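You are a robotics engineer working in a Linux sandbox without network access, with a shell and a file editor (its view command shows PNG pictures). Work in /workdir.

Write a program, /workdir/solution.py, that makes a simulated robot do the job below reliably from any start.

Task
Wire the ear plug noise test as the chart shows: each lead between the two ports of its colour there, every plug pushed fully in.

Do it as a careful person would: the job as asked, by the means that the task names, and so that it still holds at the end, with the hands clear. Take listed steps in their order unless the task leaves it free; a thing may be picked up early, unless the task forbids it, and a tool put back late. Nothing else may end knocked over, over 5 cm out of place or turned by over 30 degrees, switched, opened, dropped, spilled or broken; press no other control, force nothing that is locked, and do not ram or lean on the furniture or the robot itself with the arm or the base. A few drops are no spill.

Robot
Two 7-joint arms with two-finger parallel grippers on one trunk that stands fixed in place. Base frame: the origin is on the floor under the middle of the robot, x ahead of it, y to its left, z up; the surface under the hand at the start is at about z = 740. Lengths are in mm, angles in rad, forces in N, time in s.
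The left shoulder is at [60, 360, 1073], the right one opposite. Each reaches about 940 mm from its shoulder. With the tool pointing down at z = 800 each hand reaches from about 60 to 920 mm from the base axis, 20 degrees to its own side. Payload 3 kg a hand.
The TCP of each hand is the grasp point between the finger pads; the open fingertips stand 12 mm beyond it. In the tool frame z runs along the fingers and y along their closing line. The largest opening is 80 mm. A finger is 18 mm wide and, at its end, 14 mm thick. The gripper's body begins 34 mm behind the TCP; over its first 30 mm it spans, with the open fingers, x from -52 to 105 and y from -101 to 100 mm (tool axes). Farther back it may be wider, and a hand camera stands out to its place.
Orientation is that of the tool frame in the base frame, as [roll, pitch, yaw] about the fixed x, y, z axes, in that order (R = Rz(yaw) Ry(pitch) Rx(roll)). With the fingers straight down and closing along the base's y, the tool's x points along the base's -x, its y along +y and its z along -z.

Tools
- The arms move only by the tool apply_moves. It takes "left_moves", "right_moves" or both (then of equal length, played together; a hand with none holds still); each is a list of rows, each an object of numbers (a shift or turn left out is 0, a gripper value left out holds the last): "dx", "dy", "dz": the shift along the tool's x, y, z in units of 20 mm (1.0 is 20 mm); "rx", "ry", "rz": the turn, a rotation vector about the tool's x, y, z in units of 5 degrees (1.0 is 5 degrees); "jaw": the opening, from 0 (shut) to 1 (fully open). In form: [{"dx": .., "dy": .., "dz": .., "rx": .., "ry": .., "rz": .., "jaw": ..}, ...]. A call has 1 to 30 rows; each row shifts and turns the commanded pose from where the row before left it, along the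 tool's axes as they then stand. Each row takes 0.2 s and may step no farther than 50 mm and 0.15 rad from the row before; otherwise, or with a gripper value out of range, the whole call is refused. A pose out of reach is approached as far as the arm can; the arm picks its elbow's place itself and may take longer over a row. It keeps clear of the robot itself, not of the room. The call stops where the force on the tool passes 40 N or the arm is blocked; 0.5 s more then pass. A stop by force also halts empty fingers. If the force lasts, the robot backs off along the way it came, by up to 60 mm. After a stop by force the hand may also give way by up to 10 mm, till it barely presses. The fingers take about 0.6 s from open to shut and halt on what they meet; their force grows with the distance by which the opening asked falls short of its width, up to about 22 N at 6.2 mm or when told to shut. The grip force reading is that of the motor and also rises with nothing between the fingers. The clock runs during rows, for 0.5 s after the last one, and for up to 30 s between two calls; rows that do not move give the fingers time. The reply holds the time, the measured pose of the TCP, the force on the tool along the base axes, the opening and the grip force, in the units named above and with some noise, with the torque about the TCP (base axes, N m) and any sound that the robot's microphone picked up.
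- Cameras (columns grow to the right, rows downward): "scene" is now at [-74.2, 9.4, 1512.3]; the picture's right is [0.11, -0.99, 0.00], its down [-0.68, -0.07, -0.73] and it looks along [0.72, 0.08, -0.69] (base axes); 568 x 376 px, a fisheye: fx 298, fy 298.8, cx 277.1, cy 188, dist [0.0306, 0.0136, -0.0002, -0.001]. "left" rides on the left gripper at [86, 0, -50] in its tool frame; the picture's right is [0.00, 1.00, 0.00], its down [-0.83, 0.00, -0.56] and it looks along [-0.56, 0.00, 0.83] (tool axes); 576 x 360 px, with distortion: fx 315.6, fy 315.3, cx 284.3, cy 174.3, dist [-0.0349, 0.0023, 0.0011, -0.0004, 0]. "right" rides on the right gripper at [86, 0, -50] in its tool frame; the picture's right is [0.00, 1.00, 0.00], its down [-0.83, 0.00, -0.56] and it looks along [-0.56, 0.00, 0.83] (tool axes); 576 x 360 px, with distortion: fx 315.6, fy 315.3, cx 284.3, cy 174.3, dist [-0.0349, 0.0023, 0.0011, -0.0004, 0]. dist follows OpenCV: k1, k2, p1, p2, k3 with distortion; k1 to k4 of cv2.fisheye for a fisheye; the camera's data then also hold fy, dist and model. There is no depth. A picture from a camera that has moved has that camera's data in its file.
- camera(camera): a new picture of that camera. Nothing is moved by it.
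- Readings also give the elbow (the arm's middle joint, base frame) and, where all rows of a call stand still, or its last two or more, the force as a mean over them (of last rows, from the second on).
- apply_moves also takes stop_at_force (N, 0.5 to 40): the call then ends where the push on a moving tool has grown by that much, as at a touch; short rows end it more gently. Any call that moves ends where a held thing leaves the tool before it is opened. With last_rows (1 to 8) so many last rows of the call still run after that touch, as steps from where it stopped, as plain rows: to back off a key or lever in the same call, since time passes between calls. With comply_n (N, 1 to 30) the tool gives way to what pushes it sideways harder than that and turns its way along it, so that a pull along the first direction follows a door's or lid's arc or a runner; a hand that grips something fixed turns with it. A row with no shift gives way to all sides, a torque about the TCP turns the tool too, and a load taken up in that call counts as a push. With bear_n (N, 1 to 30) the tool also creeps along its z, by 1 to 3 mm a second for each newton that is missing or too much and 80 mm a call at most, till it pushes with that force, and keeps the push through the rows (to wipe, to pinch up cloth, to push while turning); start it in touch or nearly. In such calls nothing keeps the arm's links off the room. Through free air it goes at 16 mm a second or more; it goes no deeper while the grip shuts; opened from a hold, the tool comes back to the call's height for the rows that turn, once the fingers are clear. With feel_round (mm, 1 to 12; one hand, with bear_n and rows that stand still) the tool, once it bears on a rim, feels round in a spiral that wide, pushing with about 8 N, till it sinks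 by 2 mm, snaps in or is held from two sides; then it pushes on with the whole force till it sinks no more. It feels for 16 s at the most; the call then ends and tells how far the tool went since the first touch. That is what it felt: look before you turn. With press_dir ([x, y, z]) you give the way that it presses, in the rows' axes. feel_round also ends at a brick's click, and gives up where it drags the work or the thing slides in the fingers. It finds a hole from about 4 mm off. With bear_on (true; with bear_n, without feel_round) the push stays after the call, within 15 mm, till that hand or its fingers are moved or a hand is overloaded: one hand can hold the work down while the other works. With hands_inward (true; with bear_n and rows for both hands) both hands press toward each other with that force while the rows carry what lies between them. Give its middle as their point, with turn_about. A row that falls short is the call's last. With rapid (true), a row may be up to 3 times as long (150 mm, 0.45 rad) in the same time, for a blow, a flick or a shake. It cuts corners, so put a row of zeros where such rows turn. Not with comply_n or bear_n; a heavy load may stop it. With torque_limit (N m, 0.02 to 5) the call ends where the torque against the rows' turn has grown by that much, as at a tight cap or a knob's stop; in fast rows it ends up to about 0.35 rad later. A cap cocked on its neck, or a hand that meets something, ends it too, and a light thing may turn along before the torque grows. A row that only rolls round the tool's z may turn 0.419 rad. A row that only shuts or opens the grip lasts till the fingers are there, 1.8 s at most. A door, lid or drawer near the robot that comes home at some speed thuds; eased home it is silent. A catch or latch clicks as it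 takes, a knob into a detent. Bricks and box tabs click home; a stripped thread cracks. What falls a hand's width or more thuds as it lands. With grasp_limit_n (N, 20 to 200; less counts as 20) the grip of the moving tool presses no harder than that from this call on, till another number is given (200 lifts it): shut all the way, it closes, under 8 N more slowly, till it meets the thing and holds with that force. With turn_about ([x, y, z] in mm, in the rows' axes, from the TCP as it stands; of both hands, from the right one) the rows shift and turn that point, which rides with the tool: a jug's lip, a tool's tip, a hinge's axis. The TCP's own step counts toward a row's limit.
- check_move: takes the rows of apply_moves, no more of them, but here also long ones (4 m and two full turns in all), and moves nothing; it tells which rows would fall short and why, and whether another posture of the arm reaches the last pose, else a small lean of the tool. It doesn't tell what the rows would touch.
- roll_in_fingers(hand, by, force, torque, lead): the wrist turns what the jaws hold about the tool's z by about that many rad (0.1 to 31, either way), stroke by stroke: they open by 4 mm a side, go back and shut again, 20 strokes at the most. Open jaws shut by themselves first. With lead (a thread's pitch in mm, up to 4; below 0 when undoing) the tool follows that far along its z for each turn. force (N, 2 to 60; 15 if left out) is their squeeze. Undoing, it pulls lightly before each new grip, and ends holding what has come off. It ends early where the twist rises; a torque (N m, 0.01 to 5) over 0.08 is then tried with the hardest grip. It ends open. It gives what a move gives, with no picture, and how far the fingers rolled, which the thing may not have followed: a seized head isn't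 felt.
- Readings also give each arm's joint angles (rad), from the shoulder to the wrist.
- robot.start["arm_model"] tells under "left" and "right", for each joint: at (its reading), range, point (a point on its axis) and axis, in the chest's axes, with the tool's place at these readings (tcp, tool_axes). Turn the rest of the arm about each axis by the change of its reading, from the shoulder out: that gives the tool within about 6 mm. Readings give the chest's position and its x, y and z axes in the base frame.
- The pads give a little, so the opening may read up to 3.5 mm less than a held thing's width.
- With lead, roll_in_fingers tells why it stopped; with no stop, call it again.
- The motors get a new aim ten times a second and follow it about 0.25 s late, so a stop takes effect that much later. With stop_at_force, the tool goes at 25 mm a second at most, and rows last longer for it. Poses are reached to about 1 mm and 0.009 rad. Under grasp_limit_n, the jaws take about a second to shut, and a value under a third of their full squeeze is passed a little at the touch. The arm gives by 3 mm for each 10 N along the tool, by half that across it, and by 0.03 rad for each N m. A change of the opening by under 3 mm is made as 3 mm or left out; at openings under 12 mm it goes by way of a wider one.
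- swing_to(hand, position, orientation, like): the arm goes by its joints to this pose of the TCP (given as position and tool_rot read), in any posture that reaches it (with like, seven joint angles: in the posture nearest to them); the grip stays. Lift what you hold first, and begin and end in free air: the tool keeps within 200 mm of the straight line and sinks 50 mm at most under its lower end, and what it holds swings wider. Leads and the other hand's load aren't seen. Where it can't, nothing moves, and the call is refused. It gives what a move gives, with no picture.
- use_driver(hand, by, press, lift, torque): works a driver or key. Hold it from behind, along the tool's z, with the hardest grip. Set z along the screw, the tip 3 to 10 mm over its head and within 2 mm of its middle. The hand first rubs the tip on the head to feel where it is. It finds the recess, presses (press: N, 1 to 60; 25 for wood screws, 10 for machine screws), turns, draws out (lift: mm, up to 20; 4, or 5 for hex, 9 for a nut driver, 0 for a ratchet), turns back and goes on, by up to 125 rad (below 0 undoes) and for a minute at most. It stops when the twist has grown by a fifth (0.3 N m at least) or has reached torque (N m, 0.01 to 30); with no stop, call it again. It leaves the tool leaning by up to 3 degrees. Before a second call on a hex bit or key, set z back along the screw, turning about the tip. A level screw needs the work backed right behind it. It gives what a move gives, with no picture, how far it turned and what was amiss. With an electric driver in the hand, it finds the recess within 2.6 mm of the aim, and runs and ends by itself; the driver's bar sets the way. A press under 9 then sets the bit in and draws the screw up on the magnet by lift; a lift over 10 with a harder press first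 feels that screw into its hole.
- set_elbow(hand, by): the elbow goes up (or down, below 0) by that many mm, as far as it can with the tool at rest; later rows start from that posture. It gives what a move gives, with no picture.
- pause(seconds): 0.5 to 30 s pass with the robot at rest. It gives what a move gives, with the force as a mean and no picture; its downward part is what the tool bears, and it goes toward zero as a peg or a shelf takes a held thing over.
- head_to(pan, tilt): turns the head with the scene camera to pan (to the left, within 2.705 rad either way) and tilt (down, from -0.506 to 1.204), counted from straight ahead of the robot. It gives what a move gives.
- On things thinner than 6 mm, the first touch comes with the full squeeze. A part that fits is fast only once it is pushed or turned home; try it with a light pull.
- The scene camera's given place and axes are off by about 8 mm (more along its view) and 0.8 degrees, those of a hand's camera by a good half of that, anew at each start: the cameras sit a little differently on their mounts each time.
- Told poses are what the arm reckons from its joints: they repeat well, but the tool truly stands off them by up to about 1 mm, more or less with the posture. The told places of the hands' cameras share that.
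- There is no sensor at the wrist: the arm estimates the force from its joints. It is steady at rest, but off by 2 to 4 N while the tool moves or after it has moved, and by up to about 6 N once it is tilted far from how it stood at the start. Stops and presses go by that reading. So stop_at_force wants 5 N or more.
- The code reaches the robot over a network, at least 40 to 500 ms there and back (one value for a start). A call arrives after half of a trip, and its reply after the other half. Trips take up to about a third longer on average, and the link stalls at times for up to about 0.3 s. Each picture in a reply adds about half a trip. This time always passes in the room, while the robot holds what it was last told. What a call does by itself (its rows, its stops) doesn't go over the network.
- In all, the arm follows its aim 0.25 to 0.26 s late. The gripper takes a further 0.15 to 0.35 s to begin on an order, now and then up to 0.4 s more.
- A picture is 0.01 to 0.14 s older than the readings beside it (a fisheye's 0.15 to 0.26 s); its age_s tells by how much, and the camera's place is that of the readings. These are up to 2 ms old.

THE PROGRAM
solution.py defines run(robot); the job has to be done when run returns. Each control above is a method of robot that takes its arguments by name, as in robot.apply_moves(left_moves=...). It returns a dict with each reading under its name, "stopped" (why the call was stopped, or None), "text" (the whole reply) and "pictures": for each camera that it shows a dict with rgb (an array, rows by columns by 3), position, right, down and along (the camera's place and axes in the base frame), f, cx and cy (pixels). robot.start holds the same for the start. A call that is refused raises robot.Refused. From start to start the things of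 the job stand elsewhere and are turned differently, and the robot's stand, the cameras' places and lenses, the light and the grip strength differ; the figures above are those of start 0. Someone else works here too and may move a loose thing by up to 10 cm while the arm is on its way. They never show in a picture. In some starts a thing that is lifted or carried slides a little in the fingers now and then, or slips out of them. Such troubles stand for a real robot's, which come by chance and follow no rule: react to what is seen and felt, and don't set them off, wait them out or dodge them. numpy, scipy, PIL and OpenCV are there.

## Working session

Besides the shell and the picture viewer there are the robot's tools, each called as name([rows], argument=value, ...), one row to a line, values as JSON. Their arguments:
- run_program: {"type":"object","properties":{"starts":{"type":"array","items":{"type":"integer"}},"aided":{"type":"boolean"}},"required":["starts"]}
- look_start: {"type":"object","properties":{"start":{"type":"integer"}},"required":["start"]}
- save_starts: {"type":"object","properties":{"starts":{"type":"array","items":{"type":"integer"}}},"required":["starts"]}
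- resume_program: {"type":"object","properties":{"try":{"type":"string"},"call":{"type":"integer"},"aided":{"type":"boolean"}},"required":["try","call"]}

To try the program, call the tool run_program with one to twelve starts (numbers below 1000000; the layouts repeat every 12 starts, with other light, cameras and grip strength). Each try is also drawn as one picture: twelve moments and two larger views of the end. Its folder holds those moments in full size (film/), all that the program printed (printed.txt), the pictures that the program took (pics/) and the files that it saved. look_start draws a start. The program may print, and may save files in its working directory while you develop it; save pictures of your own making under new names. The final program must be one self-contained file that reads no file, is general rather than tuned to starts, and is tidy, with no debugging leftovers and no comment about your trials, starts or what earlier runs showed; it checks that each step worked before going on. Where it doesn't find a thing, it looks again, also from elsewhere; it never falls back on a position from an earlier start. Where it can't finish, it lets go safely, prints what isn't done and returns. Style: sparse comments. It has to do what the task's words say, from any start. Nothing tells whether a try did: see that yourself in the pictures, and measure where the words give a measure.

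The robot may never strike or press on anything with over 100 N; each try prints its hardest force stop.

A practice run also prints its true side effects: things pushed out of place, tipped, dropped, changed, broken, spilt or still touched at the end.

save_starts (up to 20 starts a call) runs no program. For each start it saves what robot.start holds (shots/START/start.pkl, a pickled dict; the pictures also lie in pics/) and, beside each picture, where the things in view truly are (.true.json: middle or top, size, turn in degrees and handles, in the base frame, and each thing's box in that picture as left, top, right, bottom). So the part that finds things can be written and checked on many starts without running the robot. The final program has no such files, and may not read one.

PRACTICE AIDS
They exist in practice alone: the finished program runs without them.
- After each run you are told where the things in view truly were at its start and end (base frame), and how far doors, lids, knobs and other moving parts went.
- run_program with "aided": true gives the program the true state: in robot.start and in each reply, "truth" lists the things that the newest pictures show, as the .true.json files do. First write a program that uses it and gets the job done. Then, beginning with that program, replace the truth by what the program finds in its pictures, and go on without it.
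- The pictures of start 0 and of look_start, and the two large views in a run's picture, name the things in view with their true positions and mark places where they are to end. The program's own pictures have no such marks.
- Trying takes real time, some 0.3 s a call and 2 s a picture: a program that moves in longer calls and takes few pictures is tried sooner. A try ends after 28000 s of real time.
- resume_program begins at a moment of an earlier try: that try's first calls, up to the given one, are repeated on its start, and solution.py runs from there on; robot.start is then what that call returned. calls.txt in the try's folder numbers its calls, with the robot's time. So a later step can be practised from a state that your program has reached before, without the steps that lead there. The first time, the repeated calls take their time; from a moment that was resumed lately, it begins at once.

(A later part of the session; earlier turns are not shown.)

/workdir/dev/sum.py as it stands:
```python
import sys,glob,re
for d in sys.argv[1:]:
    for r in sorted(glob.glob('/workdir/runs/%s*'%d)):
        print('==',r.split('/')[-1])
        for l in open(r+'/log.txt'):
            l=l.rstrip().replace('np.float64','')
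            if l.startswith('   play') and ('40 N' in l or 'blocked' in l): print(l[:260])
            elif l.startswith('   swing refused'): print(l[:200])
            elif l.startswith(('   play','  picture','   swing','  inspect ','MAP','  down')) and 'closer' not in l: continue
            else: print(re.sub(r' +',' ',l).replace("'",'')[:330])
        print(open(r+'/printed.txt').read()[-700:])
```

run_program(starts=[108,109,110,111,112,113,114,115,116,117,118,119])

```text
start 108: the program ran to its end; ended at 1700 s after 820 calls; force stops 2, the hardest at 40 N; side effects: none; picture: runs/037_start108/film.png
truly, at the start (base frame, mm): yellow lead middle [608.0, 286.0, 743.0]; yellow plug middle [785.0, 436.0, 746.0], turned -47.0 degrees; yellow plug middle [431.0, 136.0, 746.0], turned 126.0 degrees; blue lead middle [584.0, 114.0, 743.0]; blue plug middle [767.0, 268.0, 747.0], turned 130.0 degrees; blue plug middle [404.0, -45.0, 747.0], turned -49.0 degrees; red lead middle [714.0, 208.0, 743.0]; red plug middle [885.0, 376.0, 747.0], turned 134.0 degrees; red plug middle [542.0, 40.0, 747.0], turned -45.0 degrees; green lead middle [569.0, 220.0, 743.0]; green plug middle [738.0, 377.0, 746.0], turned -47.0 degrees; green plug middle [400.0, 65.0, 746.0], turned 132.0 degrees; battery pack middle [511.0, -115.0, 784.0], turned -138.0 degrees; level meter middle [638.0, 6.0, 799.0], turned -135.0 degrees; wiring chart middle [771.0, -34.0, 934.0], turned -136.0 degrees
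truly, at the end (base frame, mm): yellow lead middle [667.0, 269.0, 765.0]; yellow plug middle [842.0, 290.0, 780.0], turned -131.0 degrees; yellow plug middle [647.0, 107.0, 780.0], turned 46.0 degrees; blue lead middle [603.0, 216.0, 762.0]; blue plug middle [771.0, 205.0, 780.0], turned 46.0 degrees; blue plug middle [616.0, 65.0, 780.0], turned 44.0 degrees; red lead middle [563.0, 176.0, 767.0]; red plug middle [728.0, 163.0, 780.0], turned 45.0 degrees; red plug middle [579.0, 28.0, 780.0], turned 45.0 degrees; green lead middle [407.0, -12.0, 759.0]; green plug middle [465.0, -71.0, 779.0], turned -122.0 degrees; green plug middle [535.0, -2.0, 780.0], turned 60.0 degrees; battery pack middle [515.0, -121.0, 784.0], turned -135.0 degrees; level meter middle [639.0, 5.0, 799.0], turned -135.0 degrees; wiring chart middle [771.0, -34.0, 934.0], turned -136.0 degrees
Setback: the red lead is not in the fingers
All eight plugs are seated.

start 109: the program ran to its end; ended at 1093 s after 623 calls; force stops 1, the hardest at 40 N; side effects: none; picture: runs/037_start109/film.png
truly, at the start (base frame, mm): yellow lead middle [709.0, 293.0, 743.0]; yellow plug middle [827.0, 492.0, 746.0], turned -24.0 degrees; yellow plug middle [597.0, 91.0, 746.0], turned -31.0 degrees; blue lead middle [603.0, 168.0, 744.0]; blue plug middle [814.0, 282.0, 747.0], turned -67.0 degrees; blue plug middle [410.0, 28.0, 747.0], turned 128.0 degrees; red lead middle [702.0, 249.0, 744.0]; red plug middle [890.0, 398.0, 747.0], turned 126.0 degrees; red plug middle [537.0, 76.0, 747.0], turned -38.0 degrees; green lead middle [604.0, 272.0, 743.0]; green plug middle [721.0, 462.0, 746.0], turned 159.0 degrees; green plug middle [444.0, 109.0, 746.0], turned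 125.0 degrees; battery pack middle [527.0, -82.0, 784.0], turned -139.0 degrees; level meter middle [674.0, 41.0, 799.0], turned -135.0 degrees; wiring chart middle [752.0, -48.0, 934.0], turned -134.0 degrees
truly, at the end (base frame, mm): yellow lead middle [697.0, 289.0, 766.0]; yellow plug middle [873.0, 319.0, 780.0], turned -136.0 degrees; yellow plug middle [682.0, 143.0, 780.0], turned -135.0 degrees; blue lead middle [632.0, 246.0, 760.0]; blue plug middle [796.0, 232.0, 780.0], turned -135.0 degrees; blue plug middle [651.0, 100.0, 780.0], turned -135.0 degrees; red lead middle [599.0, 213.0, 764.0]; red plug middle [755.0, 189.0, 780.0], turned -136.0 degrees; red plug middle [614.0, 63.0, 780.0], turned 45.0 degrees; green lead middle [457.0, 82.0, 766.0]; green plug middle [570.0, 33.0, 780.0], turned -140.0 degrees; green plug middle [489.0, -48.0, 780.0], turned 46.0 degrees; battery pack middle [539.0, -97.0, 784.0], turned -135.0 degrees; level meter middle [674.0, 40.0, 799.0], turned -135.0 degrees; wiring chart middle [752.0, -48.0, 934.0], turned -134.0 degrees
Setback: the yellow lead is not in the fingers
All eight plugs are seated.

start 110: the program ran to its end; ended at 1337 s after 766 calls; force stops 2, the hardest at 40 N; side effects: none; picture: runs/037_start110/film.png
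truly, at the start (base frame, mm): yellow lead middle [641.0, 246.0, 743.0]; yellow plug middle [818.0, 395.0, 746.0], turned -41.0 degrees; yellow plug middle [466.0, 95.0, 746.0], turned -40.0 degrees; blue lead middle [639.0, 127.0, 744.0]; blue plug middle [828.0, 274.0, 747.0], turned 130.0 degrees; blue plug middle [459.0, -28.0, 747.0], turned -47.0 degrees; red lead middle [725.0, 227.0, 743.0]; red plug middle [890.0, 401.0, 747.0], turned 137.0 degrees; red plug middle [563.0, 50.0, 747.0], turned -45.0 degrees; green lead middle [553.0, 197.0, 744.0]; green plug middle [735.0, 338.0, 746.0], turned -52.0 degrees; green plug middle [376.0, 50.0, 746.0], turned 129.0 degrees; battery pack middle [561.0, -117.0, 784.0], turned -124.0 degrees; level meter middle [697.0, 9.0, 799.0], turned -134.0 degrees; wiring chart middle [844.0, -23.0, 934.0], turned -135.0 degrees; test ear block middle [854.0, 149.0, 787.0], turned -130.0 degrees
truly, at the end (base frame, mm): yellow lead middle [732.0, 267.0, 771.0]; yellow plug middle [908.0, 284.0, 780.0], turned -131.0 degrees; yellow plug middle [712.0, 104.0, 780.0], turned 50.0 degrees; blue lead middle [670.0, 206.0, 760.0]; blue plug middle [842.0, 207.0, 780.0], turned -135.0 degrees; blue plug middle [680.0, 62.0, 780.0], turned -134.0 degrees; red lead middle [650.0, 187.0, 759.0]; red plug middle [800.0, 164.0, 780.0], turned 45.0 degrees; red plug middle [645.0, 24.0, 780.0], turned 45.0 degrees; green lead middle [469.0, 29.0, 764.0]; green plug middle [525.0, -82.0, 780.0], turned -133.0 degrees; green plug middle [601.0, -6.0, 780.0], turned 44.0 degrees; battery pack middle [575.0, -132.0, 784.0], turned -135.0 degrees; level meter middle [705.0, 1.0, 799.0], turned -134.0 degrees; wiring chart middle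 [844.0, -23.0, 934.0], turned -135.0 degrees
Setback: the green lead is not in the fingers
Setback: the green lead is not in the fingers
Setback: the green lead is not in the fingers
Setback: the green lead is not in the fingers
Setback: the green lead is not in the fingers
All eight plugs are seated.

start 111: the program ran to its end; ended at 1015 s after 600 calls; force stops 1, the hardest at 40 N; side effects: none; picture: runs/037_start111/film.png
truly, at the start (base frame, mm): yellow lead middle [638.0, 269.0, 743.0]; yellow plug middle [800.0, 435.0, 746.0], turned -41.0 degrees; yellow plug middle [475.0, 103.0, 746.0], turned 131.0 degrees; blue lead middle [618.0, 67.0, 743.0]; blue plug middle [787.0, 237.0, 747.0], turned 135.0 degrees; blue plug middle [450.0, -104.0, 747.0], turned -44.0 degrees; red lead middle [631.0, 188.0, 743.0]; red plug middle [795.0, 363.0, 747.0], turned 135.0 degrees; red plug middle [467.0, 12.0, 747.0], turned -40.0 degrees; green lead middle [548.0, 144.0, 743.0]; green plug middle [710.0, 308.0, 746.0], turned -44.0 degrees; green plug middle [385.0, -18.0, 746.0], turned 134.0 degrees; wiring chart middle [808.0, -58.0, 934.0], turned -135.0 degrees; battery pack middle [544.0, -162.0, 784.0], turned -135.0 degrees; level meter middle [664.0, -25.0, 799.0], turned -141.0 degrees
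truly, at the end (base frame, mm): yellow lead middle [699.0, 234.0, 762.0]; yellow plug middle [866.0, 243.0, 780.0], turned -164.0 degrees; yellow plug middle [678.0, 69.0, 780.0], turned -128.0 degrees; blue lead middle [631.0, 171.0, 765.0]; blue plug middle [798.0, 162.0, 780.0], turned 45.0 degrees; blue plug middle [647.0, 26.0, 780.0], turned 45.0 degrees; red lead middle [602.0, 146.0, 758.0]; red plug middle [755.0, 120.0, 780.0], turned -134.0 degrees; red plug middle [610.0, -10.0, 780.0], turned 48.0 degrees; green lead middle [471.0, 19.0, 768.0]; green plug middle [495.0, -113.0, 779.0], turned 39.0 degrees; green plug middle [566.0, -40.0, 779.0], turned 47.0 degrees; battery pack middle [545.0, -162.0, 784.0], turned -135.0 degrees; level meter middle [670.0, -34.0, 799.0], turned -135.0 degrees; wiring chart middle [808.0, -58.0, 934.0], turned -135.0 degrees
All eight plugs are seated.

start 112: the program ran to its end; ended at 877 s after 514 calls; force stops 2, the hardest at 40 N; side effects: none; picture: runs/037_start112/film.png
truly, at the start (base frame, mm): yellow lead middle [621.0, 267.0, 743.0]; yellow plug middle [804.0, 410.0, 746.0], turned -49.0 degrees; yellow plug middle [438.0, 125.0, 746.0], turned 123.0 degrees; blue lead middle [673.0, 108.0, 743.0]; blue plug middle [842.0, 278.0, 747.0], turned 135.0 degrees; blue plug middle [506.0, -64.0, 747.0], turned -44.0 degrees; red lead middle [645.0, 158.0, 743.0]; red plug middle [817.0, 326.0, 747.0], turned 132.0 degrees; red plug middle [473.0, -9.0, 747.0], turned -42.0 degrees; green lead middle [566.0, 159.0, 743.0]; green plug middle [733.0, 316.0, 746.0], turned -46.0 degrees; green plug middle [398.0, 2.0, 746.0], turned 133.0 degrees; battery pack middle [579.0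, -127.0, 784.0], turned -135.0 degrees; level meter middle [693.0, 16.0, 799.0], turned -141.0 degrees; wiring chart middle [883.0, 10.0, 934.0], turned -134.0 degrees
truly, at the end (base frame, mm): yellow lead middle [733.0, 267.0, 762.0]; yellow plug middle [905.0, 280.0, 779.0], turned -127.0 degrees; yellow plug middle [714.0, 104.0, 780.0], turned 45.0 degrees; blue lead middle [691.0, 230.0, 760.0]; blue plug middle [836.0, 201.0, 780.0], turned 49.0 degrees; blue plug middle [683.0, 61.0, 780.0], turned -134.0 degrees; red lead middle [630.0, 175.0, 758.0]; red plug middle [795.0, 158.0, 780.0], turned -130.0 degrees; red plug middle [646.0, 25.0, 780.0], turned -139.0 degrees; green lead middle [478.0, 34.0, 772.0]; green plug middle [529.0, -77.0, 780.0], turned -139.0 degrees; green plug middle [602.0, -5.0, 780.0], turned 60.0 degrees; battery pack middle [580.0, -127.0, 784.0], turned -135.0 degrees; level meter middle [706.0, 1.0, 799.0], turned -135.0 degrees
All eight plugs are seated.

start 113: the program ran to its end; ended at 1106 s after 591 calls; force stops 2, the hardest at 40 N; side effects: none; picture: runs/037_start113/film.png
truly, at the start (base frame, mm): yellow lead middle [578.0, 261.0, 743.0]; yellow plug middle [754.0, 411.0, 746.0], turned -51.0 degrees; yellow plug middle [416.0, 95.0, 746.0], turned 134.0 degrees; blue lead middle [620.0, 146.0, 743.0]; blue plug middle [792.0, 312.0, 747.0], turned 134.0 degrees; blue plug middle [448.0, -23.0, 747.0], turned -45.0 degrees; red lead middle [550.0, 137.0, 743.0]; red plug middle [715.0, 312.0, 747.0], turned 133.0 degrees; red plug middle [386.0, -37.0, 747.0], turned -20.0 degrees; green lead middle [466.0, 190.0, 743.0]; green plug middle [617.0, 363.0, 746.0],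 turned -41.0 degrees; green plug middle [318.0, 14.0, 746.0], turned 140.0 degrees; battery pack middle [497.0, -120.0, 784.0], turned -130.0 degrees; level meter middle [638.0, 5.0, 799.0], turned -135.0 degrees; wiring chart middle [775.0, -24.0, 934.0], turned -135.0 degrees
truly, at the end (base frame, mm): yellow lead middle [668.0, 271.0, 763.0]; yellow plug middle [841.0, 288.0, 780.0], turned -134.0 degrees; yellow plug middle [647.0, 107.0, 780.0], turned 56.0 degrees; blue lead middle [598.0, 211.0, 761.0]; blue plug middle [765.0, 200.0, 780.0], turned -135.0 degrees; blue plug middle [616.0, 65.0, 780.0], turned -135.0 degrees; red lead middle [560.0, 177.0, 758.0]; red plug middle [723.0, 157.0, 780.0], turned -133.0 degrees; red plug middle [579.0, 28.0, 780.0], turned -136.0 degrees; green lead middle [406.0, -38.0, 768.0]; green plug middle [535.0, -2.0, 780.0], turned -133.0 degrees; green plug middle [456.0, -81.0, 780.0], turned 45.0 degrees; battery pack middle [506.0, -130.0, 784.0], turned -135.0 degrees; level meter middle [639.0, 5.0, 799.0], turned -135.0 degrees; wiring chart middle [775.0, -24.0, 934.0], turned -135.0 degrees
All eight plugs are seated.

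start 114: the program ran to its end; ended at 1518 s after 898 calls; force stops 0; side effects: none; picture: runs/037_start114/film.png
truly, at the start (base frame, mm): yellow lead middle [681.0, 269.0, 743.0]; yellow plug middle [832.0, 445.0, 746.0], turned -42.0 degrees; yellow plug middle [533.0, 91.0, 746.0], turned 135.0 degrees; blue lead middle [684.0, 117.0, 743.0]; blue plug middle [850.0, 290.0, 747.0], turned 126.0 degrees; blue plug middle [518.0, -56.0, 748.0], turned -34.0 degrees; red lead middle [658.0, 167.0, 743.0]; red plug middle [834.0, 329.0, 747.0], turned 130.0 degrees; red plug middle [482.0, 4.0, 747.0], turned -37.0 degrees; green lead middle [615.0, 154.0, 747.0]; green plug middle [642.0, 99.0, 746.0], turned -55.0 degrees; green plug middle [467.0, 33.0, 746.0], turned -40.0 degrees; battery pack middle [579.0, -127.0, 784.0], turned -135.0 degrees; level meter middle [709.0, 5.0, 799.0], turned -135.0 degrees
truly, at the end (base frame, mm): yellow lead middle [761.0, 295.0, 754.0]; yellow plug middle [878.0, 490.0, 746.0], turned -20.0 degrees; yellow plug middle [717.0, 108.0, 780.0], turned -132.0 degrees; blue lead middle [680.0, 202.0, 773.0]; blue plug middle [841.0, 206.0, 780.0], turned -135.0 degrees; blue plug middle [687.0, 65.0, 780.0], turned -135.0 degrees; red lead middle [644.0, 184.0, 757.0]; red plug middle [799.0, 163.0, 780.0], turned 44.0 degrees; red plug middle [650.0, 28.0, 780.0], turned 46.0 degrees; green lead middle [504.0, 45.0, 766.0]; green plug middle [606.0, -2.0, 780.0], turned 43.0 degrees; green plug middle [530.0, -78.0, 780.0], turned 45.0 degrees; tone speaker middle [959.0, 245.0, 816.0], turned -135.0 degrees; test ear block middle [859.0, 145.0, 787.0], turned -135.0 degrees
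Setback: the green lead is not in the fingers
Setback: the green plug has slipped in the fingers
Setback: the lead is caught on something
Setback: the hand did not get to where it was sent
Setback: the hand did not get to where it was sent
Setback: the hand did not get to where it was sent
Setback: the hand did not get to where it was sent
Setback: the hand did not get to where it was sent
Setback: the hand did not get to where it was sent
Setback: the hand did not get to where it was sent
Setback: the hand did not get to where it was sent
Not done: no plug is seated in speaker INPUT

start 115: the program ran to its end; ended at 1361 s after 798 calls; force stops 1, the hardest at 40 N; side effects: none; picture: runs/037_start115/film.png
truly, at the start (base frame, mm): yellow lead middle [585.0, 152.0, 743.0]; yellow plug middle [754.0, 311.0, 746.0], turned -44.0 degrees; yellow plug middle [416.0, -7.0, 746.0], turned 129.0 degrees; blue lead middle [634.0, 40.0, 743.0]; blue plug middle [808.0, 206.0, 747.0], turned 133.0 degrees; blue plug middle [462.0, -127.0, 747.0], turned -46.0 degrees; red lead middle [689.0, 122.0, 743.0]; red plug middle [857.0, 293.0, 747.0], turned 134.0 degrees; red plug middle [522.0, -50.0, 747.0], turned -41.0 degrees; green lead middle [595.0, 86.0, 743.0]; green plug middle [761.0, 244.0, 746.0], turned -46.0 degrees; battery pack middle [559.0, -191.0, 784.0], turned -144.0 degrees; level meter middle [709.0, -65.0, 799.0], turned -135.0 degrees; wiring chart middle [844.0, -94.0, 934.0], turned -135.0 degrees; test ear block middle [842.0, 88.0, 787.0], turned -128.0 degrees
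truly, at the end (base frame, mm): yellow lead middle [745.0, 205.0, 767.0]; yellow plug middle [920.0, 224.0, 779.0], turned -135.0 degrees; yellow plug middle [718.0, 37.0, 780.0], turned -136.0 degrees; blue lead middle [674.0, 146.0, 762.0]; blue plug middle [843.0, 136.0, 780.0], turned -135.0 degrees; blue plug middle [686.0, -6.0, 780.0], turned -135.0 degrees; red lead middle [641.0, 116.0, 759.0]; red plug middle [801.0, 94.0, 780.0], turned -134.0 degrees; red plug middle [650.0, -43.0, 780.0], turned -135.0 degrees; green lead middle [495.0, -25.0, 775.0]; green plug middle [521.0, -153.0, 780.0], turned -144.0 degrees; green plug middle [606.0, -73.0, 780.0], turned -134.0 degrees; battery pack middle [572.0, -205.0, 784.0], turned -135.0 degrees; level meter middle [710.0, -66.0, 799.0], turned -135.0 degrees; wiring chart middle [844.0, -94.0, 934.0], turned -135.0 degrees
Setback: the hand did not get to where it was sent
Setback: the green lead is not in the fingers
Setback: the green lead is not in the fingers
Setback: the green lead is not in the fingers
Setback: the green lead is not in the fingers
Setback: the fingers met something above the table
All eight plugs are seated.

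start 116: the program ran to its end; ended at 1548 s after 794 calls; force stops 0; side effects: none; picture: runs/037_start116/film.png
truly, at the start (base frame, mm): yellow lead middle [622.0, 189.0, 743.0]; yellow plug middle [782.0, 357.0, 746.0], turned -41.0 degrees; yellow plug middle [462.0, 21.0, 746.0], turned 132.0 degrees; blue lead middle [645.0, 61.0, 743.0]; blue plug middle [822.0, 223.0, 747.0], turned 132.0 degrees; blue plug middle [470.0, -103.0, 747.0], turned -47.0 degrees; red lead middle [746.0, 122.0, 743.0]; red plug middle [905.0, 302.0, 747.0], turned 137.0 degrees; red plug middle [588.0, -59.0, 747.0], turned -38.0 degrees; green lead middle [666.0, 171.0, 743.0]; green plug middle [828.0, 334.0, 746.0], turned -44.0 degrees; green plug middle [504.0, 9.0, 746.0], turned 134.0 degrees; battery pack middle [568.0, -201.0, 784.0], turned -143.0 degrees; level meter middle [709.0, -65.0, 799.0], turned -135.0 degrees; wiring chart middle [844.0, -94.0, 934.0], turned -135.0 degrees
truly, at the end (base frame, mm): yellow lead middle [734.0, 197.0, 759.0]; yellow plug middle [904.0, 208.0, 780.0], turned 38.0 degrees; yellow plug middle [718.0, 36.0, 780.0], turned 49.0 degrees; blue lead middle [668.0, 144.0, 758.0]; blue plug middle [832.0, 126.0, 780.0], turned 33.0 degrees; blue plug middle [686.0, -5.0, 780.0], turned -137.0 degrees; red lead middle [638.0, 112.0, 760.0]; red plug middle [790.0, 84.0, 780.0], turned -139.0 degrees; red plug middle [650.0, -43.0, 780.0], turned -135.0 degrees; green lead middle [491.0, -24.0, 760.0]; green plug middle [522.0, -157.0, 780.0], turned -135.0 degrees; green plug middle [605.0, -71.0, 780.0], turned 44.0 degrees; battery pack middle [571.0, -206.0, 784.0], turned -135.0 degrees; level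 meter middle [710.0, -66.0, 799.0], turned -135.0 degrees; wiring chart middle [844.0, -94.0, 934.0], turned -135.0 degrees
Setback: the green lead is not in the fingers
All eight plugs are seated.

start 117: the program ran to its end; ended at 917 s after 539 calls; force stops 0; side effects: none; picture: runs/037_start117/film.png
truly, at the start (base frame, mm): yellow lead middle [492.0, 218.0, 743.0]; yellow plug middle [657.0, 381.0, 746.0], turned -42.0 degrees; yellow plug middle [327.0, 55.0, 746.0], turned 130.0 degrees; blue lead middle [583.0, 109.0, 743.0]; blue plug middle [765.0, 266.0, 747.0], turned 130.0 degrees; blue plug middle [403.0, -49.0, 747.0], turned -48.0 degrees; red lead middle [544.0, 129.0, 743.0]; red plug middle [722.0, 290.0, 747.0], turned 130.0 degrees; red plug middle [366.0, -32.0, 747.0], turned -45.0 degrees; green lead middle [598.0, 246.0, 743.0]; green plug middle [752.0, 415.0, 746.0], turned -42.0 degrees; green plug middle [442.0, 77.0, 746.0], turned 137.0 degrees; battery pack middle [489.0, -106.0, 784.0], turned -135.0 degrees; level meter middle [620.0, 20.0, 799.0], turned -138.0 degrees; wiring chart middle [755.0, -35.0, 934.0], turned -135.0 degrees
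truly, at the end (base frame, mm): yellow lead middle [668.0, 269.0, 763.0]; yellow plug middle [844.0, 290.0, 780.0], turned -135.0 degrees; yellow plug middle [642.0, 104.0, 780.0], turned 49.0 degrees; blue lead middle [604.0, 218.0, 761.0]; blue plug middle [771.0, 205.0, 780.0], turned -135.0 degrees; blue plug middle [611.0, 61.0, 780.0], turned -134.0 degrees; red lead middle [561.0, 177.0, 759.0]; red plug middle [728.0, 164.0, 780.0], turned -134.0 degrees; red plug middle [575.0, 24.0, 780.0], turned -136.0 degrees; green lead middle [400.0, 9.0, 766.0]; green plug middle [457.0, -80.0, 779.0], turned -127.0 degrees; green plug middle [531.0, -6.0, 779.0], turned -149.0 degrees; battery pack middle [507.0, -130.0, 784.0], turned -135.0 degrees; level meter middle [635.0, 1.0, 799.0], turned -135.0 degrees; wiring chart middle [755.0, -35.0, 934.0], turned -135.0 degrees
All eight plugs are seated.

start 118: the program ran to its end; ended at 1072 s after 538 calls; force stops 4, the hardest at 40 N; side effects: none; picture: runs/037_start118/film.png
truly, at the start (base frame, mm): yellow lead middle [678.0, 252.0, 743.0]; yellow plug middle [871.0, 381.0, 746.0], turned -55.0 degrees; yellow plug middle [485.0, 123.0, 746.0], turned 119.0 degrees; blue lead middle [655.0, 104.0, 743.0]; blue plug middle [812.0, 285.0, 747.0], turned 139.0 degrees; blue plug middle [499.0, -79.0, 747.0], turned -40.0 degrees; red lead middle [599.0, 118.0, 743.0]; red plug middle [772.0, 284.0, 747.0], turned 129.0 degrees; red plug middle [438.0, -60.0, 747.0], turned -42.0 degrees; green lead middle [543.0, 180.0, 743.0]; green plug middle [720.0, 327.0, 746.0], turned -50.0 degrees; green plug middle [365.0, 35.0, 746.0], turned 129.0 degrees; battery pack middle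 [548.0, -151.0, 784.0], turned -135.0 degrees; wiring chart middle [808.0, -59.0, 934.0], turned -135.0 degrees; level meter middle [665.0, -8.0, 799.0], turned -130.0 degrees; test ear block middle [809.0, 135.0, 787.0], turned -137.0 degrees
truly, at the end (base frame, mm): yellow lead middle [709.0, 219.0, 762.0]; yellow plug middle [890.0, 267.0, 780.0], turned -135.0 degrees; yellow plug middle [689.0, 79.0, 780.0], turned -134.0 degrees; blue lead middle [667.0, 206.0, 758.0]; blue plug middle [812.0, 175.0, 780.0], turned 44.0 degrees; blue plug middle [659.0, 37.0, 780.0], turned 45.0 degrees; red lead middle [618.0, 149.0, 763.0]; red plug middle [769.0, 133.0, 780.0], turned -135.0 degrees; red plug middle [621.0, 0.0, 780.0], turned -135.0 degrees; green lead middle [445.0, -34.0, 762.0]; green plug middle [502.0, -105.0, 780.0], turned -135.0 degrees; green plug middle [577.0, -30.0, 780.0], turned 26.0 degrees; battery pack middle [552.0, -155.0, 784.0], turned -135.0 degrees; level meter middle [682.0, -23.0, 799.0], turned -135.0 degrees; wiring chart middle [808.0, -59.0, 934.0], turned -135.0 degrees
All eight plugs are seated.

start 119: the program ran to its end; ended at 16 s after 13 calls; force stops 0; side effects: none; picture: runs/037_start119/film.png
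truly, at the start (base frame, mm): yellow lead middle [684.0, 219.0, 743.0]; yellow plug middle [861.0, 370.0, 746.0], turned -46.0 degrees; yellow plug middle [508.0, 68.0, 746.0], turned 125.0 degrees; blue lead middle [639.0, 38.0, 743.0]; blue plug middle [839.0, 170.0, 747.0], turned -60.0 degrees; blue plug middle [453.0, -113.0, 747.0], turned 132.0 degrees; red lead middle [727.0, 147.0, 743.0]; red plug middle [913.0, 299.0, 747.0], turned 125.0 degrees; red plug middle [542.0, -6.0, 747.0], turned -34.0 degrees; green lead middle [581.0, 96.0, 743.0]; green plug middle [755.0, 246.0, 746.0], turned -49.0 degrees; green plug middle [407.0, -53.0, 746.0], turned 130.0 degrees; level meter middle [697.0, -52.0, 799.0], turned -129.0 degrees; wiring chart middle [854.0, -87.0, 934.0], turned -135.0 degrees; battery pack middle [558.0, -183.0, 784.0], turned -133.0 degrees; test ear block middle [839.0, 87.0, 787.0], turned -139.0 degrees
truly, at the end (base frame, mm): yellow lead middle [684.0, 219.0, 743.0]; yellow plug middle [861.0, 370.0, 746.0], turned -46.0 degrees; yellow plug middle [508.0, 68.0, 746.0], turned 125.0 degrees; blue lead middle [639.0, 38.0, 743.0]; blue plug middle [839.0, 170.0, 747.0], turned -60.0 degrees; blue plug middle [453.0, -113.0, 747.0], turned 132.0 degrees; red lead middle [727.0, 147.0, 743.0]; red plug middle [913.0, 299.0, 747.0], turned 125.0 degrees; red plug middle [542.0, -6.0, 747.0], turned -34.0 degrees; green lead middle [581.0, 96.0, 743.0]; green plug middle [755.0, 246.0, 746.0], turned -49.0 degrees; green plug middle [407.0, -53.0, 746.0], turned 130.0 degrees; tone speaker middle [957.0, 174.0, 816.0], turned -135.0 degrees; test ear block middle [839.0, 87.0, 787.0], turned -139.0 degrees; wiring chart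 middle [854.0, -87.0, 934.0], turned -135.0 degrees; level meter middle [697.0, -52.0, 799.0], turned -129.0 degrees
Gave up: the hand did not get to where it was sent
Not done: no plug is seated in speaker INPUT, test ears LEFT, test ears RIGHT, level meter TONE, level meter LEFT, level meter RIGHT, level meter POWER, battery pack POWER
```

```bash
cd /workdir; cp -r src old/src_037; cat runs/037_start119/log.txt | cut -c1-420; cat runs/037_start119/calls.txt | cut -c1-200
```

```text
   play 12 {} [ 220.2 -379.3 1179.6] F [ 1.   0.4 -0.4] op 80.0 q [ 0.2 -1.3 -0.1  2.7 -0.1  1.8  0.1]  
   play 5 {} [ 401.1  380.  1149.6] F [-0.3 -1.3  1.3] op 80.0 q [ 0.  -0.7 -0.1  2.5 -0.   1.3 -0. ]  
  picture 1 scene
   swing [-0.4  0.3  0.1] [-0.1  0.1  0.1] q [ 0.7  0.1  0.   2.  -0.   1.2 -0.2] 
  picture 2 left
   swing [-0.1  0.6 -0.1] [-0.3  0.   0.1] q [ 0.5  0.4 -0.1  1.6 -0.1  1.3 -0.5] 
  picture 3 left
   swing refused it found no way there; nothing moved
   play 5 {} [ 812.3  271.6 1019.8] F [ 0.7  1.2 -1.7] op 80.0 q [ 0.2  1.1 -0.1  0.5 -0.   1.7 -0.8]  
   play 1 {} [ 811.9  272.2 1019.3] F [-1.   0.5 -1.3] op 80.0 q [ 0.2  1.1 -0.1  0.5 -0.   1.7 -0.8]  
   play 1 {} [ 812.4  273.7 1019.5] F [-1.2  0.  -1.7] op 80.0 q [ 0.2  1.1 -0.1  0.5 -0.   1.7 -0.8]  
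1 3.0 s apply_moves
2 5.3 s apply_moves
3 6.7 s head_to
4 7.8 s pause
5 7.9 s camera
6 11.1 s swing_to
7 11.2 s camera
8 12.6 s swing_to
9 12.7 s camera
10 14.6 s apply_moves
11 15.4 s apply_moves
12 16.2 s apply_moves
```

```bash
cd /workdir; python3 dev/sum.py 037_start114 | grep -v "ring off\|push back\|shut in\|inspect closer\|^ push \[" | cut -c1-220 | tail -60
```

```text
 pushed level meter LEFT slid -0.2 short 0.0 F [-3.5 -0.9 2.2]
 press in level meter RIGHT [-0.5 0. 0. ]
 pushed level meter RIGHT slid -0.4 short 0.0 F [-4.9 -0.9 2.9]
 press in level meter POWER [-2.5 0. 2. ]
 pushed level meter POWER slid 0.9 short 0.0 F [-4.7 -1.9 2.1]
options [(y, 365, 185, 39, 0, 0), (y, -45, 113, -63, 0, 0)]
 lay yellow at (-7, 135, -87) regrip
 pinch -44.0 118.0 deg -64 tilt 0 open 19 over -20 fwd True cost 5.3
 regrip: off [-0.4 -1.3 0.2]
 grip yellow 1.0 144.0 -87 skew -23 tilt 31 behind 27 -> level meter TONE back 0
 held [ 7.1 0.4 -2.6] 0.41
 held [ 0.7 -0.1 -2.2] 0.52
 held [-7.1 -0.8 -0.2] 0.43
 poke 0 0 depth 7.7 side 0.5 up 0.6
 pushed level meter TONE snap slid 6.6 short 0.0 F [-1.9 -0.9 -1.8]
options [(y, 375, 183, 69, 0, 0)]
 STALL in travel
   swing refused it found no way there; nothing moved
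SETBACK the hand did not get to where it was sent
options [(y, 375, 183, 69, 0, 0)]
 STALL in travel
   swing refused it found no way there; nothing moved
SETBACK the hand did not get to where it was sent
options [(y, 375, 183, 69, 0, 0)]
 STALL in travel
   swing refused it found no way there; nothing moved
SETBACK the hand did not get to where it was sent
options [(y, 375, 183, 69, 0, 0)]
 STALL in travel
   swing refused it found no way there; nothing moved
SETBACK the hand did not get to where it was sent
options [(y, 375, 183, 69, 0, 0)]
 STALL in travel
   swing refused it found no way there; nothing moved
SETBACK the hand did not get to where it was sent
options [(y, 375, 183, 70, 0, 0)]
 STALL in travel
   swing refused it found no way there; nothing moved
SETBACK the hand did not get to where it was sent
options [(y, 375, 183, 69, 0, 0)]
 STALL in travel
   swing refused it found no way there; nothing moved
SETBACK the hand did not get to where it was sent
options [(y, 375, 183, 69, 0, 0)]
 STALL in travel
   swing refused it found no way there; nothing moved
SETBACK the hand did not get to where it was sent
Setback: the green lead is not in the fingers
Setback: the green plug has slipped in the fingers
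Setback: the lead is caught on something
Setback: the hand did not get to where it was sent
Setback: the hand did not get to where it was sent
Setback: the hand did not get to where it was sent
Setback: the hand did not get to where it was sent
Setback: the hand did not get to where it was sent
Setback: the hand did not get to where it was sent
Setback: the hand did not get to where it was sent
Setback: the hand did not get to where it was sent
Not done: no plug is seated in speaker INPUT
```

```bash
cd /workdir; python3 dev/sum.py 037_start114 | grep -v "ring off\|push back\|shut in\|^ push \[" | cut -c1-200 | head -100 | tail -90
```

```text
 level meter [670.6 42. 780.5] -45.1
 speaker [923.4 280. 780.4] -45.7
limits (array([-329., 35.]), array([450., 238.]))
options [(r, 224, 98, 41, 1, 0), (r, -235, 103, -137, 1, 0), (y, 310, 182, 45, 1, 0), (y, -145, 132, -134, 1, 0), (g, -63, 61, -145, 0, 0), (g, -236, 134, -130, 0, 0), (b, -251, 35, -134, 1, 0), (b, 2
 lay blue at (199, 139, 56)
 pinch 140.0 55.0 deg 293 tilt 24 open 80 over 44 fwd False cost 5.6
options [(r, 218, 134, 62, 0, 0), (r, -235, 103, -138, 0, 0), (y, 310, 182, 46, 2, 0), (y, -145, 132, -134, 2, 0), (g, -236, 136, -129, 1, 0), (g, -64, 36, -132, 1, 0), (b, 203, 159, 41, 0, 0), (b, -2
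 lay blue at (-115, 62, -70)
 pinch -167.0 52.0 deg -66 tilt 24 open 39 over 44 fwd True cost 3.6
options [(r, 221, 121, 58, 2, 0), (r, -235, 103, -138, 2, 0), (y, 311, 182, 46, 1, 0), (y, -147, 133, -131, 1, 0), (g, -236, 137, -129, 1, 0), (g, -63, 36, -133, 1, 0), (b, 165, 152, -8, 0, 0), (b, -1
 grip blue -132.0 81.0 -44 skew 0 tilt 31 behind 27 -> level meter LEFT back 0
 held [ 0.3 -0.2 0.1] 0.69
 held [ 0. 0.1 -0.2] 0.69
 poke 0 0 depth 8.1 side 0.3 up 0.6
 pushed level meter LEFT snap slid -0.0 short 0.0 F [-1.6 0.8 -1.2]
options [(r, 221, 121, 59, 2, 0), (r, -235, 103, -137, 2, 0), (y, 311, 182, 46, 2, 0), (y, -146, 132, -132, 2, 0), (g, -60, 21, -124, 1, 0), (g, -235, 134, -128, 1, 0), (b, 164, 151, -11, 0, 0)]
 grip blue 164.0 152.0 -11 skew 0 tilt 31 behind 16 -> test ears LEFT back 6
 held [-1.4 -0.9 -0.5] 0.76
 held [-2.1 -0.3 0.1] 0.77
 poke 0 0 depth 8.0 side 0.1 up -0.3
 pushed test ears LEFT snap slid -0.8 short 0.0 F [-4.6 -3.6 0.3]
options [(r, 221, 122, 59, 1, 0), (r, -235, 104, -137, 1, 0), (y, 312, 182, 46, 1, 0), (y, -146, 132, -131, 1, 0), (g, -60, 22, -124, 0, 0), (g, -236, 134, -129, 0, 0)]
 lay red at (-209, 183, -132)
 pinch -194.0 103.0 deg 18 tilt 24 open 25 over 16 fwd False cost 2.6
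options [(r, -235, 194, -153, 1, 0), (r, 207, 115, 55, 1, 0), (y, 311, 182, 46, 2, 0), (y, -145, 133, -131, 2, 0), (g, -60, 23, -124, 0, 0), (g, -235, 157, -134, 0, 0)]
 grip red 197.0 114.0 55 skew 0 tilt 31 behind 27 -> test ears RIGHT back 0
 held [ 0. -0.5 -0. ] 0.77
 poke 0 0 depth 7.6 side 0.3 up -0.5
 pushed test ears RIGHT snap slid 0.6 short 0.0 F [-6.9 -0.8 0.4]
options [(r, -236, 195, -164, 1, 0), (y, 311, 182, 45, 1, 0), (y, -146, 133, -131, 1, 0), (g, -59, 22, -112, 1, 0), (g, -236, 156, -133, 1, 0)]
 grip red -231.0 194.0 -193 skew -29 tilt 24 behind 21 -> level meter RIGHT back 0
 held [-6.5 -0.7 1.8] 0.63
 held [-5.8 -0.2 1.7] 0.63
 held [-6.2 -0.1 1.5] 0.62
 poke 0 0 depth 8.5 side 0.1 up 0.1
 pushed level meter RIGHT slid -13.5 short 13.2 F [-5.2 0.2 0.4]
 new grip 13.5
 rock
 pushed level meter RIGHT snap slid -1.1 short 0.0 F [-4.5 -0.7 1.5]
options [(y, 311, 182, 47, 0, 0), (y, -145, 132, -129, 0, 0), (g, -237, 157, -122, 0, 0), (g, -58, 17, -104, 0, 0)]
 lay yellow at (-16, 97, -69)
 pinch -143.0 133.0 deg -144 tilt 0 open 24 over -20 fwd True cost 3.0
options [(y, 341, 184, 80, 1, 0), (y, -20, 100, -54, 1, 0), (g, -202, 177, -111, 0, 0), (g, -54, 18, -93, 0, 0)]
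 lay green at (58, 66, -33)
 pinch 18.0 82.0 deg -62 tilt 16 open 25 over 72 fwd True cost 3.7
options [(y, 375, 188, 67, 0, 0), (y, -31, 115, -52, 0, 0), (g, 318, 4, -29, 0, 0), (g, 44, 156, -72, 0, 0)]
 lay green at (-82, 193, -162)
 pinch 99.0 230.0 deg -81 tilt 8 open 25 over 68 fwd True cost 6.6
SETBACK the green lead is not in the fingers
options [(y, 370, 187, 42, 0, 0), (y, -38, 116, -58, 0, 0), (g, -57, 145, 53, 0, 0), (g, -15, 154, -12, 0, 0)]
 lay green at (-281, 68, -44) regrip
 pinch -8.0 145.0 deg 4 tilt 0 open 24 over -32 fwd True cost 2.0
 regrip: off [ 0.2 -0.1 0.1]
 grip green -281.0 80.0 -44 skew -33 tilt 31 behind 27 -> battery pack POWER back 0
 held [-22.1 -1.7 -0.2] 0.62
 held [-22.1 -1.6 -0.5] 0.61
 held [-22.1 -1.9 -0.1] 0.62
 trouble with plug in hand: the green plug has slipped in the fingers
SETBACK the green plug has slipped in the fingers
options [(y, 369, 187, 41, 0, 0), (y, -41, 116, -58, 0, 0), (g, -57, 147, 56, 0, 0), (g, -253, 86, -11, 0, 0)]
 grip green -260.0 96.0 -11 skew 0 tilt 31 behind 27 -> battery pack POWER back 0
 held [-1.6 -0.4 0.2] 0.62
 held [-0.6 -0.4 0.1] 0.61
 held [-1.5 -0.1 0.2] 0.61
 poke 0 0 depth 3.7 side -0.0 up -0.1
 again depth 6.0 False F [-0.7 -1. 0.4]
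 pushed battery pack POWER snap slid 1.4 short 0.0 F [-5.5 -0.4 1.5]
options [(y, 369, 187, 41, 0, 0), (y, -41, 116, -59, 0, 0), (g, -58, 147, 56, 0, 0)]
 lay green at (54, 115, 12)
 pinch -109.0 132.0 deg 25 tilt 24 open 39 over 36 fwd True cost 3.6
options [(y, 369, 187, 42, 0, 0), (y, -41, 117, -58, 0, 0), (g, 39, 109, 37, 0, 0)]
 grip green 30.0 112.0 34 skew 0 tilt 31 behind 27 -> level meter POWER back 0
 held [-6.1 -0.4 3.1] 0.60
 poke 0 0 depth 0.3 side 0.4 up 0.0
 again depth 1.8 True F [-2.1 -0.9 -1.4]
 poke 0 -2.5 depth -1.9 side 0.2 up -0.1
 again depth -1.9 True F [-1.1 -0.5 -0.9]
 poke 0 2.5 depth -0.9 side 0.6 up -1.0
 again depth 2.1 False F [-2.5 -0.9 -2. ]
 pushed level meter POWER snap slid -3.6 short 0.0 F [-1.9 -2.1 -0.6]
options [(y, 369, 187, 41, 0, 0), (y, -41, 116, -58, 0, 0)]
 lay yellow at (-13, 103, -87) regrip
 pinch -41.0 121.0 deg -58 tilt 0 open 19 over -20 fwd True cost 4.3
SETBACK the lead is caught on something
 inspect closer level meter LEFT [7.5 0. 2. ] 0.60 False
 inspect closer level meter LEFT [7.5 0. 0. ] 0.62 False
 inspect closer level meter RIGHT [7. 0. 2.] 0.78 False
 inspect closer level meter RIGHT [7.5 0. 0. ] 0.79 False
 inspect closer level meter POWER [4.5 0.5 0. ] 0.73 False
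 inspect closer level meter POWER [5. 0. 2.] 0.77 False
```

```bash
cd /workdir; grep -B8 "not in the fingers" runs/037_*/log.txt | grep -v "picture\|MAP" | grep "SETBACK\|pinch\|grip \|play 1 {}\|down" | sed 's/runs.037_start//; s/ q \[.*\]//' | cut -c1-170; cat src/c_row.py | head -60
```

```text
108/log.txt-   play 1 {} [706.6 202.4 813.7] F [ 0.6  0.  -2.4] op 26.4  
108/log.txt-   play 1 {} [705.6 202.3 813.5] F [ 1.6  0.  -2.2] op 26.4  
108/log.txt-   play 1 {} [705.9 201.2 812.5] F [ 0.8  0.1 -0.8] op 26.4  
108/log.txt-   play 1 {} [713.1 184.7 784.6] F [-0.3 -0.2 -1.1] op 0.0  
108/log.txt:SETBACK the red lead is not in the fingers
109/log.txt-   play 1 {} [620.4 193.3 758.3] F [0.2 0.9 0.2] op 21.7  
109/log.txt-   play 1 {} [616.2 201.1 758. ] F [ 1.7 -0.5  1. ] op 21.7  
109/log.txt-  grip yellow -4.0 104.0 -62 skew -14 tilt 31 behind 27 -> level meter TONE back 0
109/log.txt-   play 1 {} [616.4 201.8 756.6] F [1.7 0.3 3.8] op 2.7  
109/log.txt:SETBACK the yellow lead is not in the fingers
110/log.txt-   play 1 {} [557.7  42.2 799.2] F [1.5 0.9 0. ] op 22.8  
110/log.txt-   play 1 {} [556.8  42.3 798.3] F [0.9 1.3 0.2] op 22.8  
110/log.txt-   play 1 {} [557.   41.1 799.1] F [-1.1  2.   0.7] op 22.8  
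110/log.txt-   play 1 {} [567.7  26.  771.2] F [2.4 1.1 2.2] op 0.0  
110/log.txt:SETBACK the green lead is not in the fingers
110/log.txt-   play 1 {} [558.2  43.9 798.7] F [0.5 1.6 0.7] op 22.6  
110/log.txt-   play 1 {} [558.   42.7 798.7] F [0.1 1.9 1.9] op 22.6  
110/log.txt-   play 1 {} [557.6  43.7 798.7] F [-0.3  1.7  2.3] op 22.6  
110/log.txt-   play 1 {} [567.6  28.2 770.4] F [-1.2  0.4  1.2] op 0.0  
110/log.txt:SETBACK the green lead is not in the fingers
110/log.txt-   play 1 {} [556.9  42.8 798. ] F [1.4 1.4 0.5] op 23.1  
110/log.txt-   play 1 {} [557.   42.1 799.1] F [0.  0.8 0.2] op 23.1  
110/log.txt-   play 1 {} [556.9  42.1 799.1] F [0.3 1.  0.1] op 23.1  
110/log.txt-   play 1 {} [566.9  27.  770.2] F [0.9 1.1 1.1] op 0.0  
110/log.txt:SETBACK the green lead is not in the fingers
110/log.txt-   play 1 {} [557.4  42.6 799. ] F [-0.6 -0.4  3.3] op 23.1  
110/log.txt-   play 1 {} [557.6  42.7 798.1] F [ 0.3 -0.2  2.4] op 23.1  
110/log.txt-   play 1 {} [556.4  42.5 799.3] F [ 0.5 -0.6  1. ] op 23.1  
110/log.txt-   play 1 {} [566.2  26.6 770.6] F [0.8 0.  2.1] op 0.0  
110/log.txt:SETBACK the green lead is not in the fingers
110/log.txt-   play 1 {} [567.   25.6 771.1] F [-0.6  1.8  2.7] op 0.0  
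110/log.txt:SETBACK the green lead is not in the fingers
114/log.txt-   play 1 {} [645.5 332.1 798.5] F [-1.   1.  -0.4] op 25.2  
114/log.txt-   play 1 {} [645.2 331.4 772.7] F [-1.8 -0.4  2. ] op 25.2  
114/log.txt-  down: off [ 0.1 -0.   0.4]
114/log.txt-  pinch 99.0 230.0 deg -81 tilt 8 open 25 over 68 fwd True cost 6.6
114/log.txt-   play 1 {} [645.2 331.5 753.5] F [-0.3  0.3  3.2] op 0.0  
114/log.txt:SETBACK the green lead is not in the fingers
115/log.txt-   play 1 {} [556.4 -33.1 801. ] F [ 0.8  1.9 -2.4] op 23.0  
115/log.txt-   play 1 {} [557.6 -32.9 800.3] F [ 0.3  2.3 -2.5] op 23.0  
115/log.txt-   play 1 {} [557.5 -32.9 800.3] F [ 0.4  2.3 -2.5] op 23.0  
115/log.txt-   play 1 {} [569.1 -47.  772.8] F [ 0.3  1.2 -3.4] op 0.0  
115/log.txt:SETBACK the green lead is not in the fingers
115/log.txt-   play 1 {} [559.4 -32.5 800.2] F [ 0.5  1.8 -2.2] op 23.4  
115/log.txt-   play 1 {} [558.2 -32.8 801.4] F [-0.3  0.8 -2.4] op 23.4  
115/log.txt-   play 1 {} [559.  -32.7 800.2] F [ 0.2  1.8 -2.3] op 23.4  
115/log.txt-   play 1 {} [570.1 -46.7 772.6] F [ 0.4  2.5 -2.3] op 0.0  
115/log.txt:SETBACK the green lead is not in the fingers
115/log.txt-   play 1 {} [558.8 -32.5 800.9] F [ 2.6  2.4 -2.6] op 23.4  
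115/log.txt-   play 1 {} [569.8 -47.  773.1] F [ 2.3  1.3 -3.2] op 0.0  
115/log.txt:SETBACK the green lead is not in the fingers
115/log.txt-   play 1 {} [556.9 -33.7 800.9] F [ 0.7  1.7 -1.7] op 23.0  
115/log.txt-   play 1 {} [557.3 -33.  800.4] F [ 0.6  3.8 -3.1] op 23.0  
115/log.txt-   play 1 {} [570.1 -46.4 771.9] F [ 0.6  2.2 -1.7] op 0.0  
115/log.txt:SETBACK the green lead is not in the fingers
116/log.txt-   play 1 {} [568.3 -25.8 800.7] F [-1.1  0.  -1.2] op 23.0  
116/log.txt-   play 1 {} [575.2 -42.6 772.1] F [-1.1 -0.2 -1.6] op 0.0  
116/log.txt:SETBACK the green lead is not in the fingers


def peaks(image, spacing, least):
    """Rows and columns of the local maxima, strongest first."""
    rows, cols = np.nonzero((image == ndimage.maximum_filter(image, spacing)) & (image > least))
    order = np.argsort(-image[rows, cols])
    return rows[order], cols[order]


def rough_layout(view):
    """Middle of the leads and the bearing across them, away from the robot, from a head picture."""
    points = lattice(UP * (TABLE + 6), heading(0), np.arange(150, 1100, 2.0), heading(90), np.arange(-900, 900, 2.0))
    c = cv2.GaussianBlur(view.sample(view.chroma, points), (0, 0), 2.0)
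    narrow, pairs = stand_out(c, 21), []
    for colour in PIGMENTS:
        strength = np.minimum(tint(narrow, colour), tint(c, colour)) * view.shows(points)
        rows, cols = peaks(strength, 15, 0.12)
        spots = list(zip(points[rows[:4], cols[:4]], strength[rows[:4], cols[:4]]))
        ends = [(min(sa, sb), a, b) for i, (a, sa) in enumerate(spots) for b, sb in spots[:i]
                if 250 < np.linalg.norm(a - b) < 520]
        if ends:
            pairs.append(max(ends, key=lambda e: e[0])[1:])
    if len(pairs) < 2:
        return None
    pairs = np.array(pairs)
    middles, spans = pairs.mean(1), pairs[:, 0] - pairs[:, 1]
    spans /= np.linalg.norm(spans, axis=1, keepdims=True)
    alike = (np.abs(spans @ spans.T) > 0.8) & (np.linalg.norm(middles[:, None] - middles, axis=2) < 230)
    group = alike[alike.sum(1).argmax()]
    if group.sum() < 2:
        return None
    middle, across = middles[group].mean(0), np.linalg.svd(spans[group, :2])[2][1]
    return at_height(middle, TABLE), bearing(across * np.sign(across @ middle[:2]))


def sighted(sightings):
    """The places of sockets, each from a single (view, pixel) sighting."""
    return np.array([view.on_plane(pixel, UP * (TABLE + SOCKET_HEIGHT), UP)[0] for view, pixel in sightings]).reshape(-1, 3)


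def level(sightings, mount):
    """Shifts the camera's `mount` up or down until the sightings of each socket fall together."""
    def bunching(height):
        mount[1] = height
        return np.exp(-(pdist(sighted(sightings)) / 9) ** 2).sum()

    mount[1] = max(mount[1] + np.arange(-18, 19, 1.5), key=bunching)


def gather(sightings):
    """Groups sightings by socket; gives each group with its place."""
    groups = []
    for (view, pixel), place in zip(sightings, sighted(sightings)):
        gaps = [np.linalg.norm(np.mean(g[1], 0) - place) for g in groups]
        if not gaps or min(gaps) > 25:
            groups.append(([], []))
            gaps.append(0)
        seen, places = groups[int(np.argmin(gaps))]
        seen.append((view, pixel))
        places.append(place)
```

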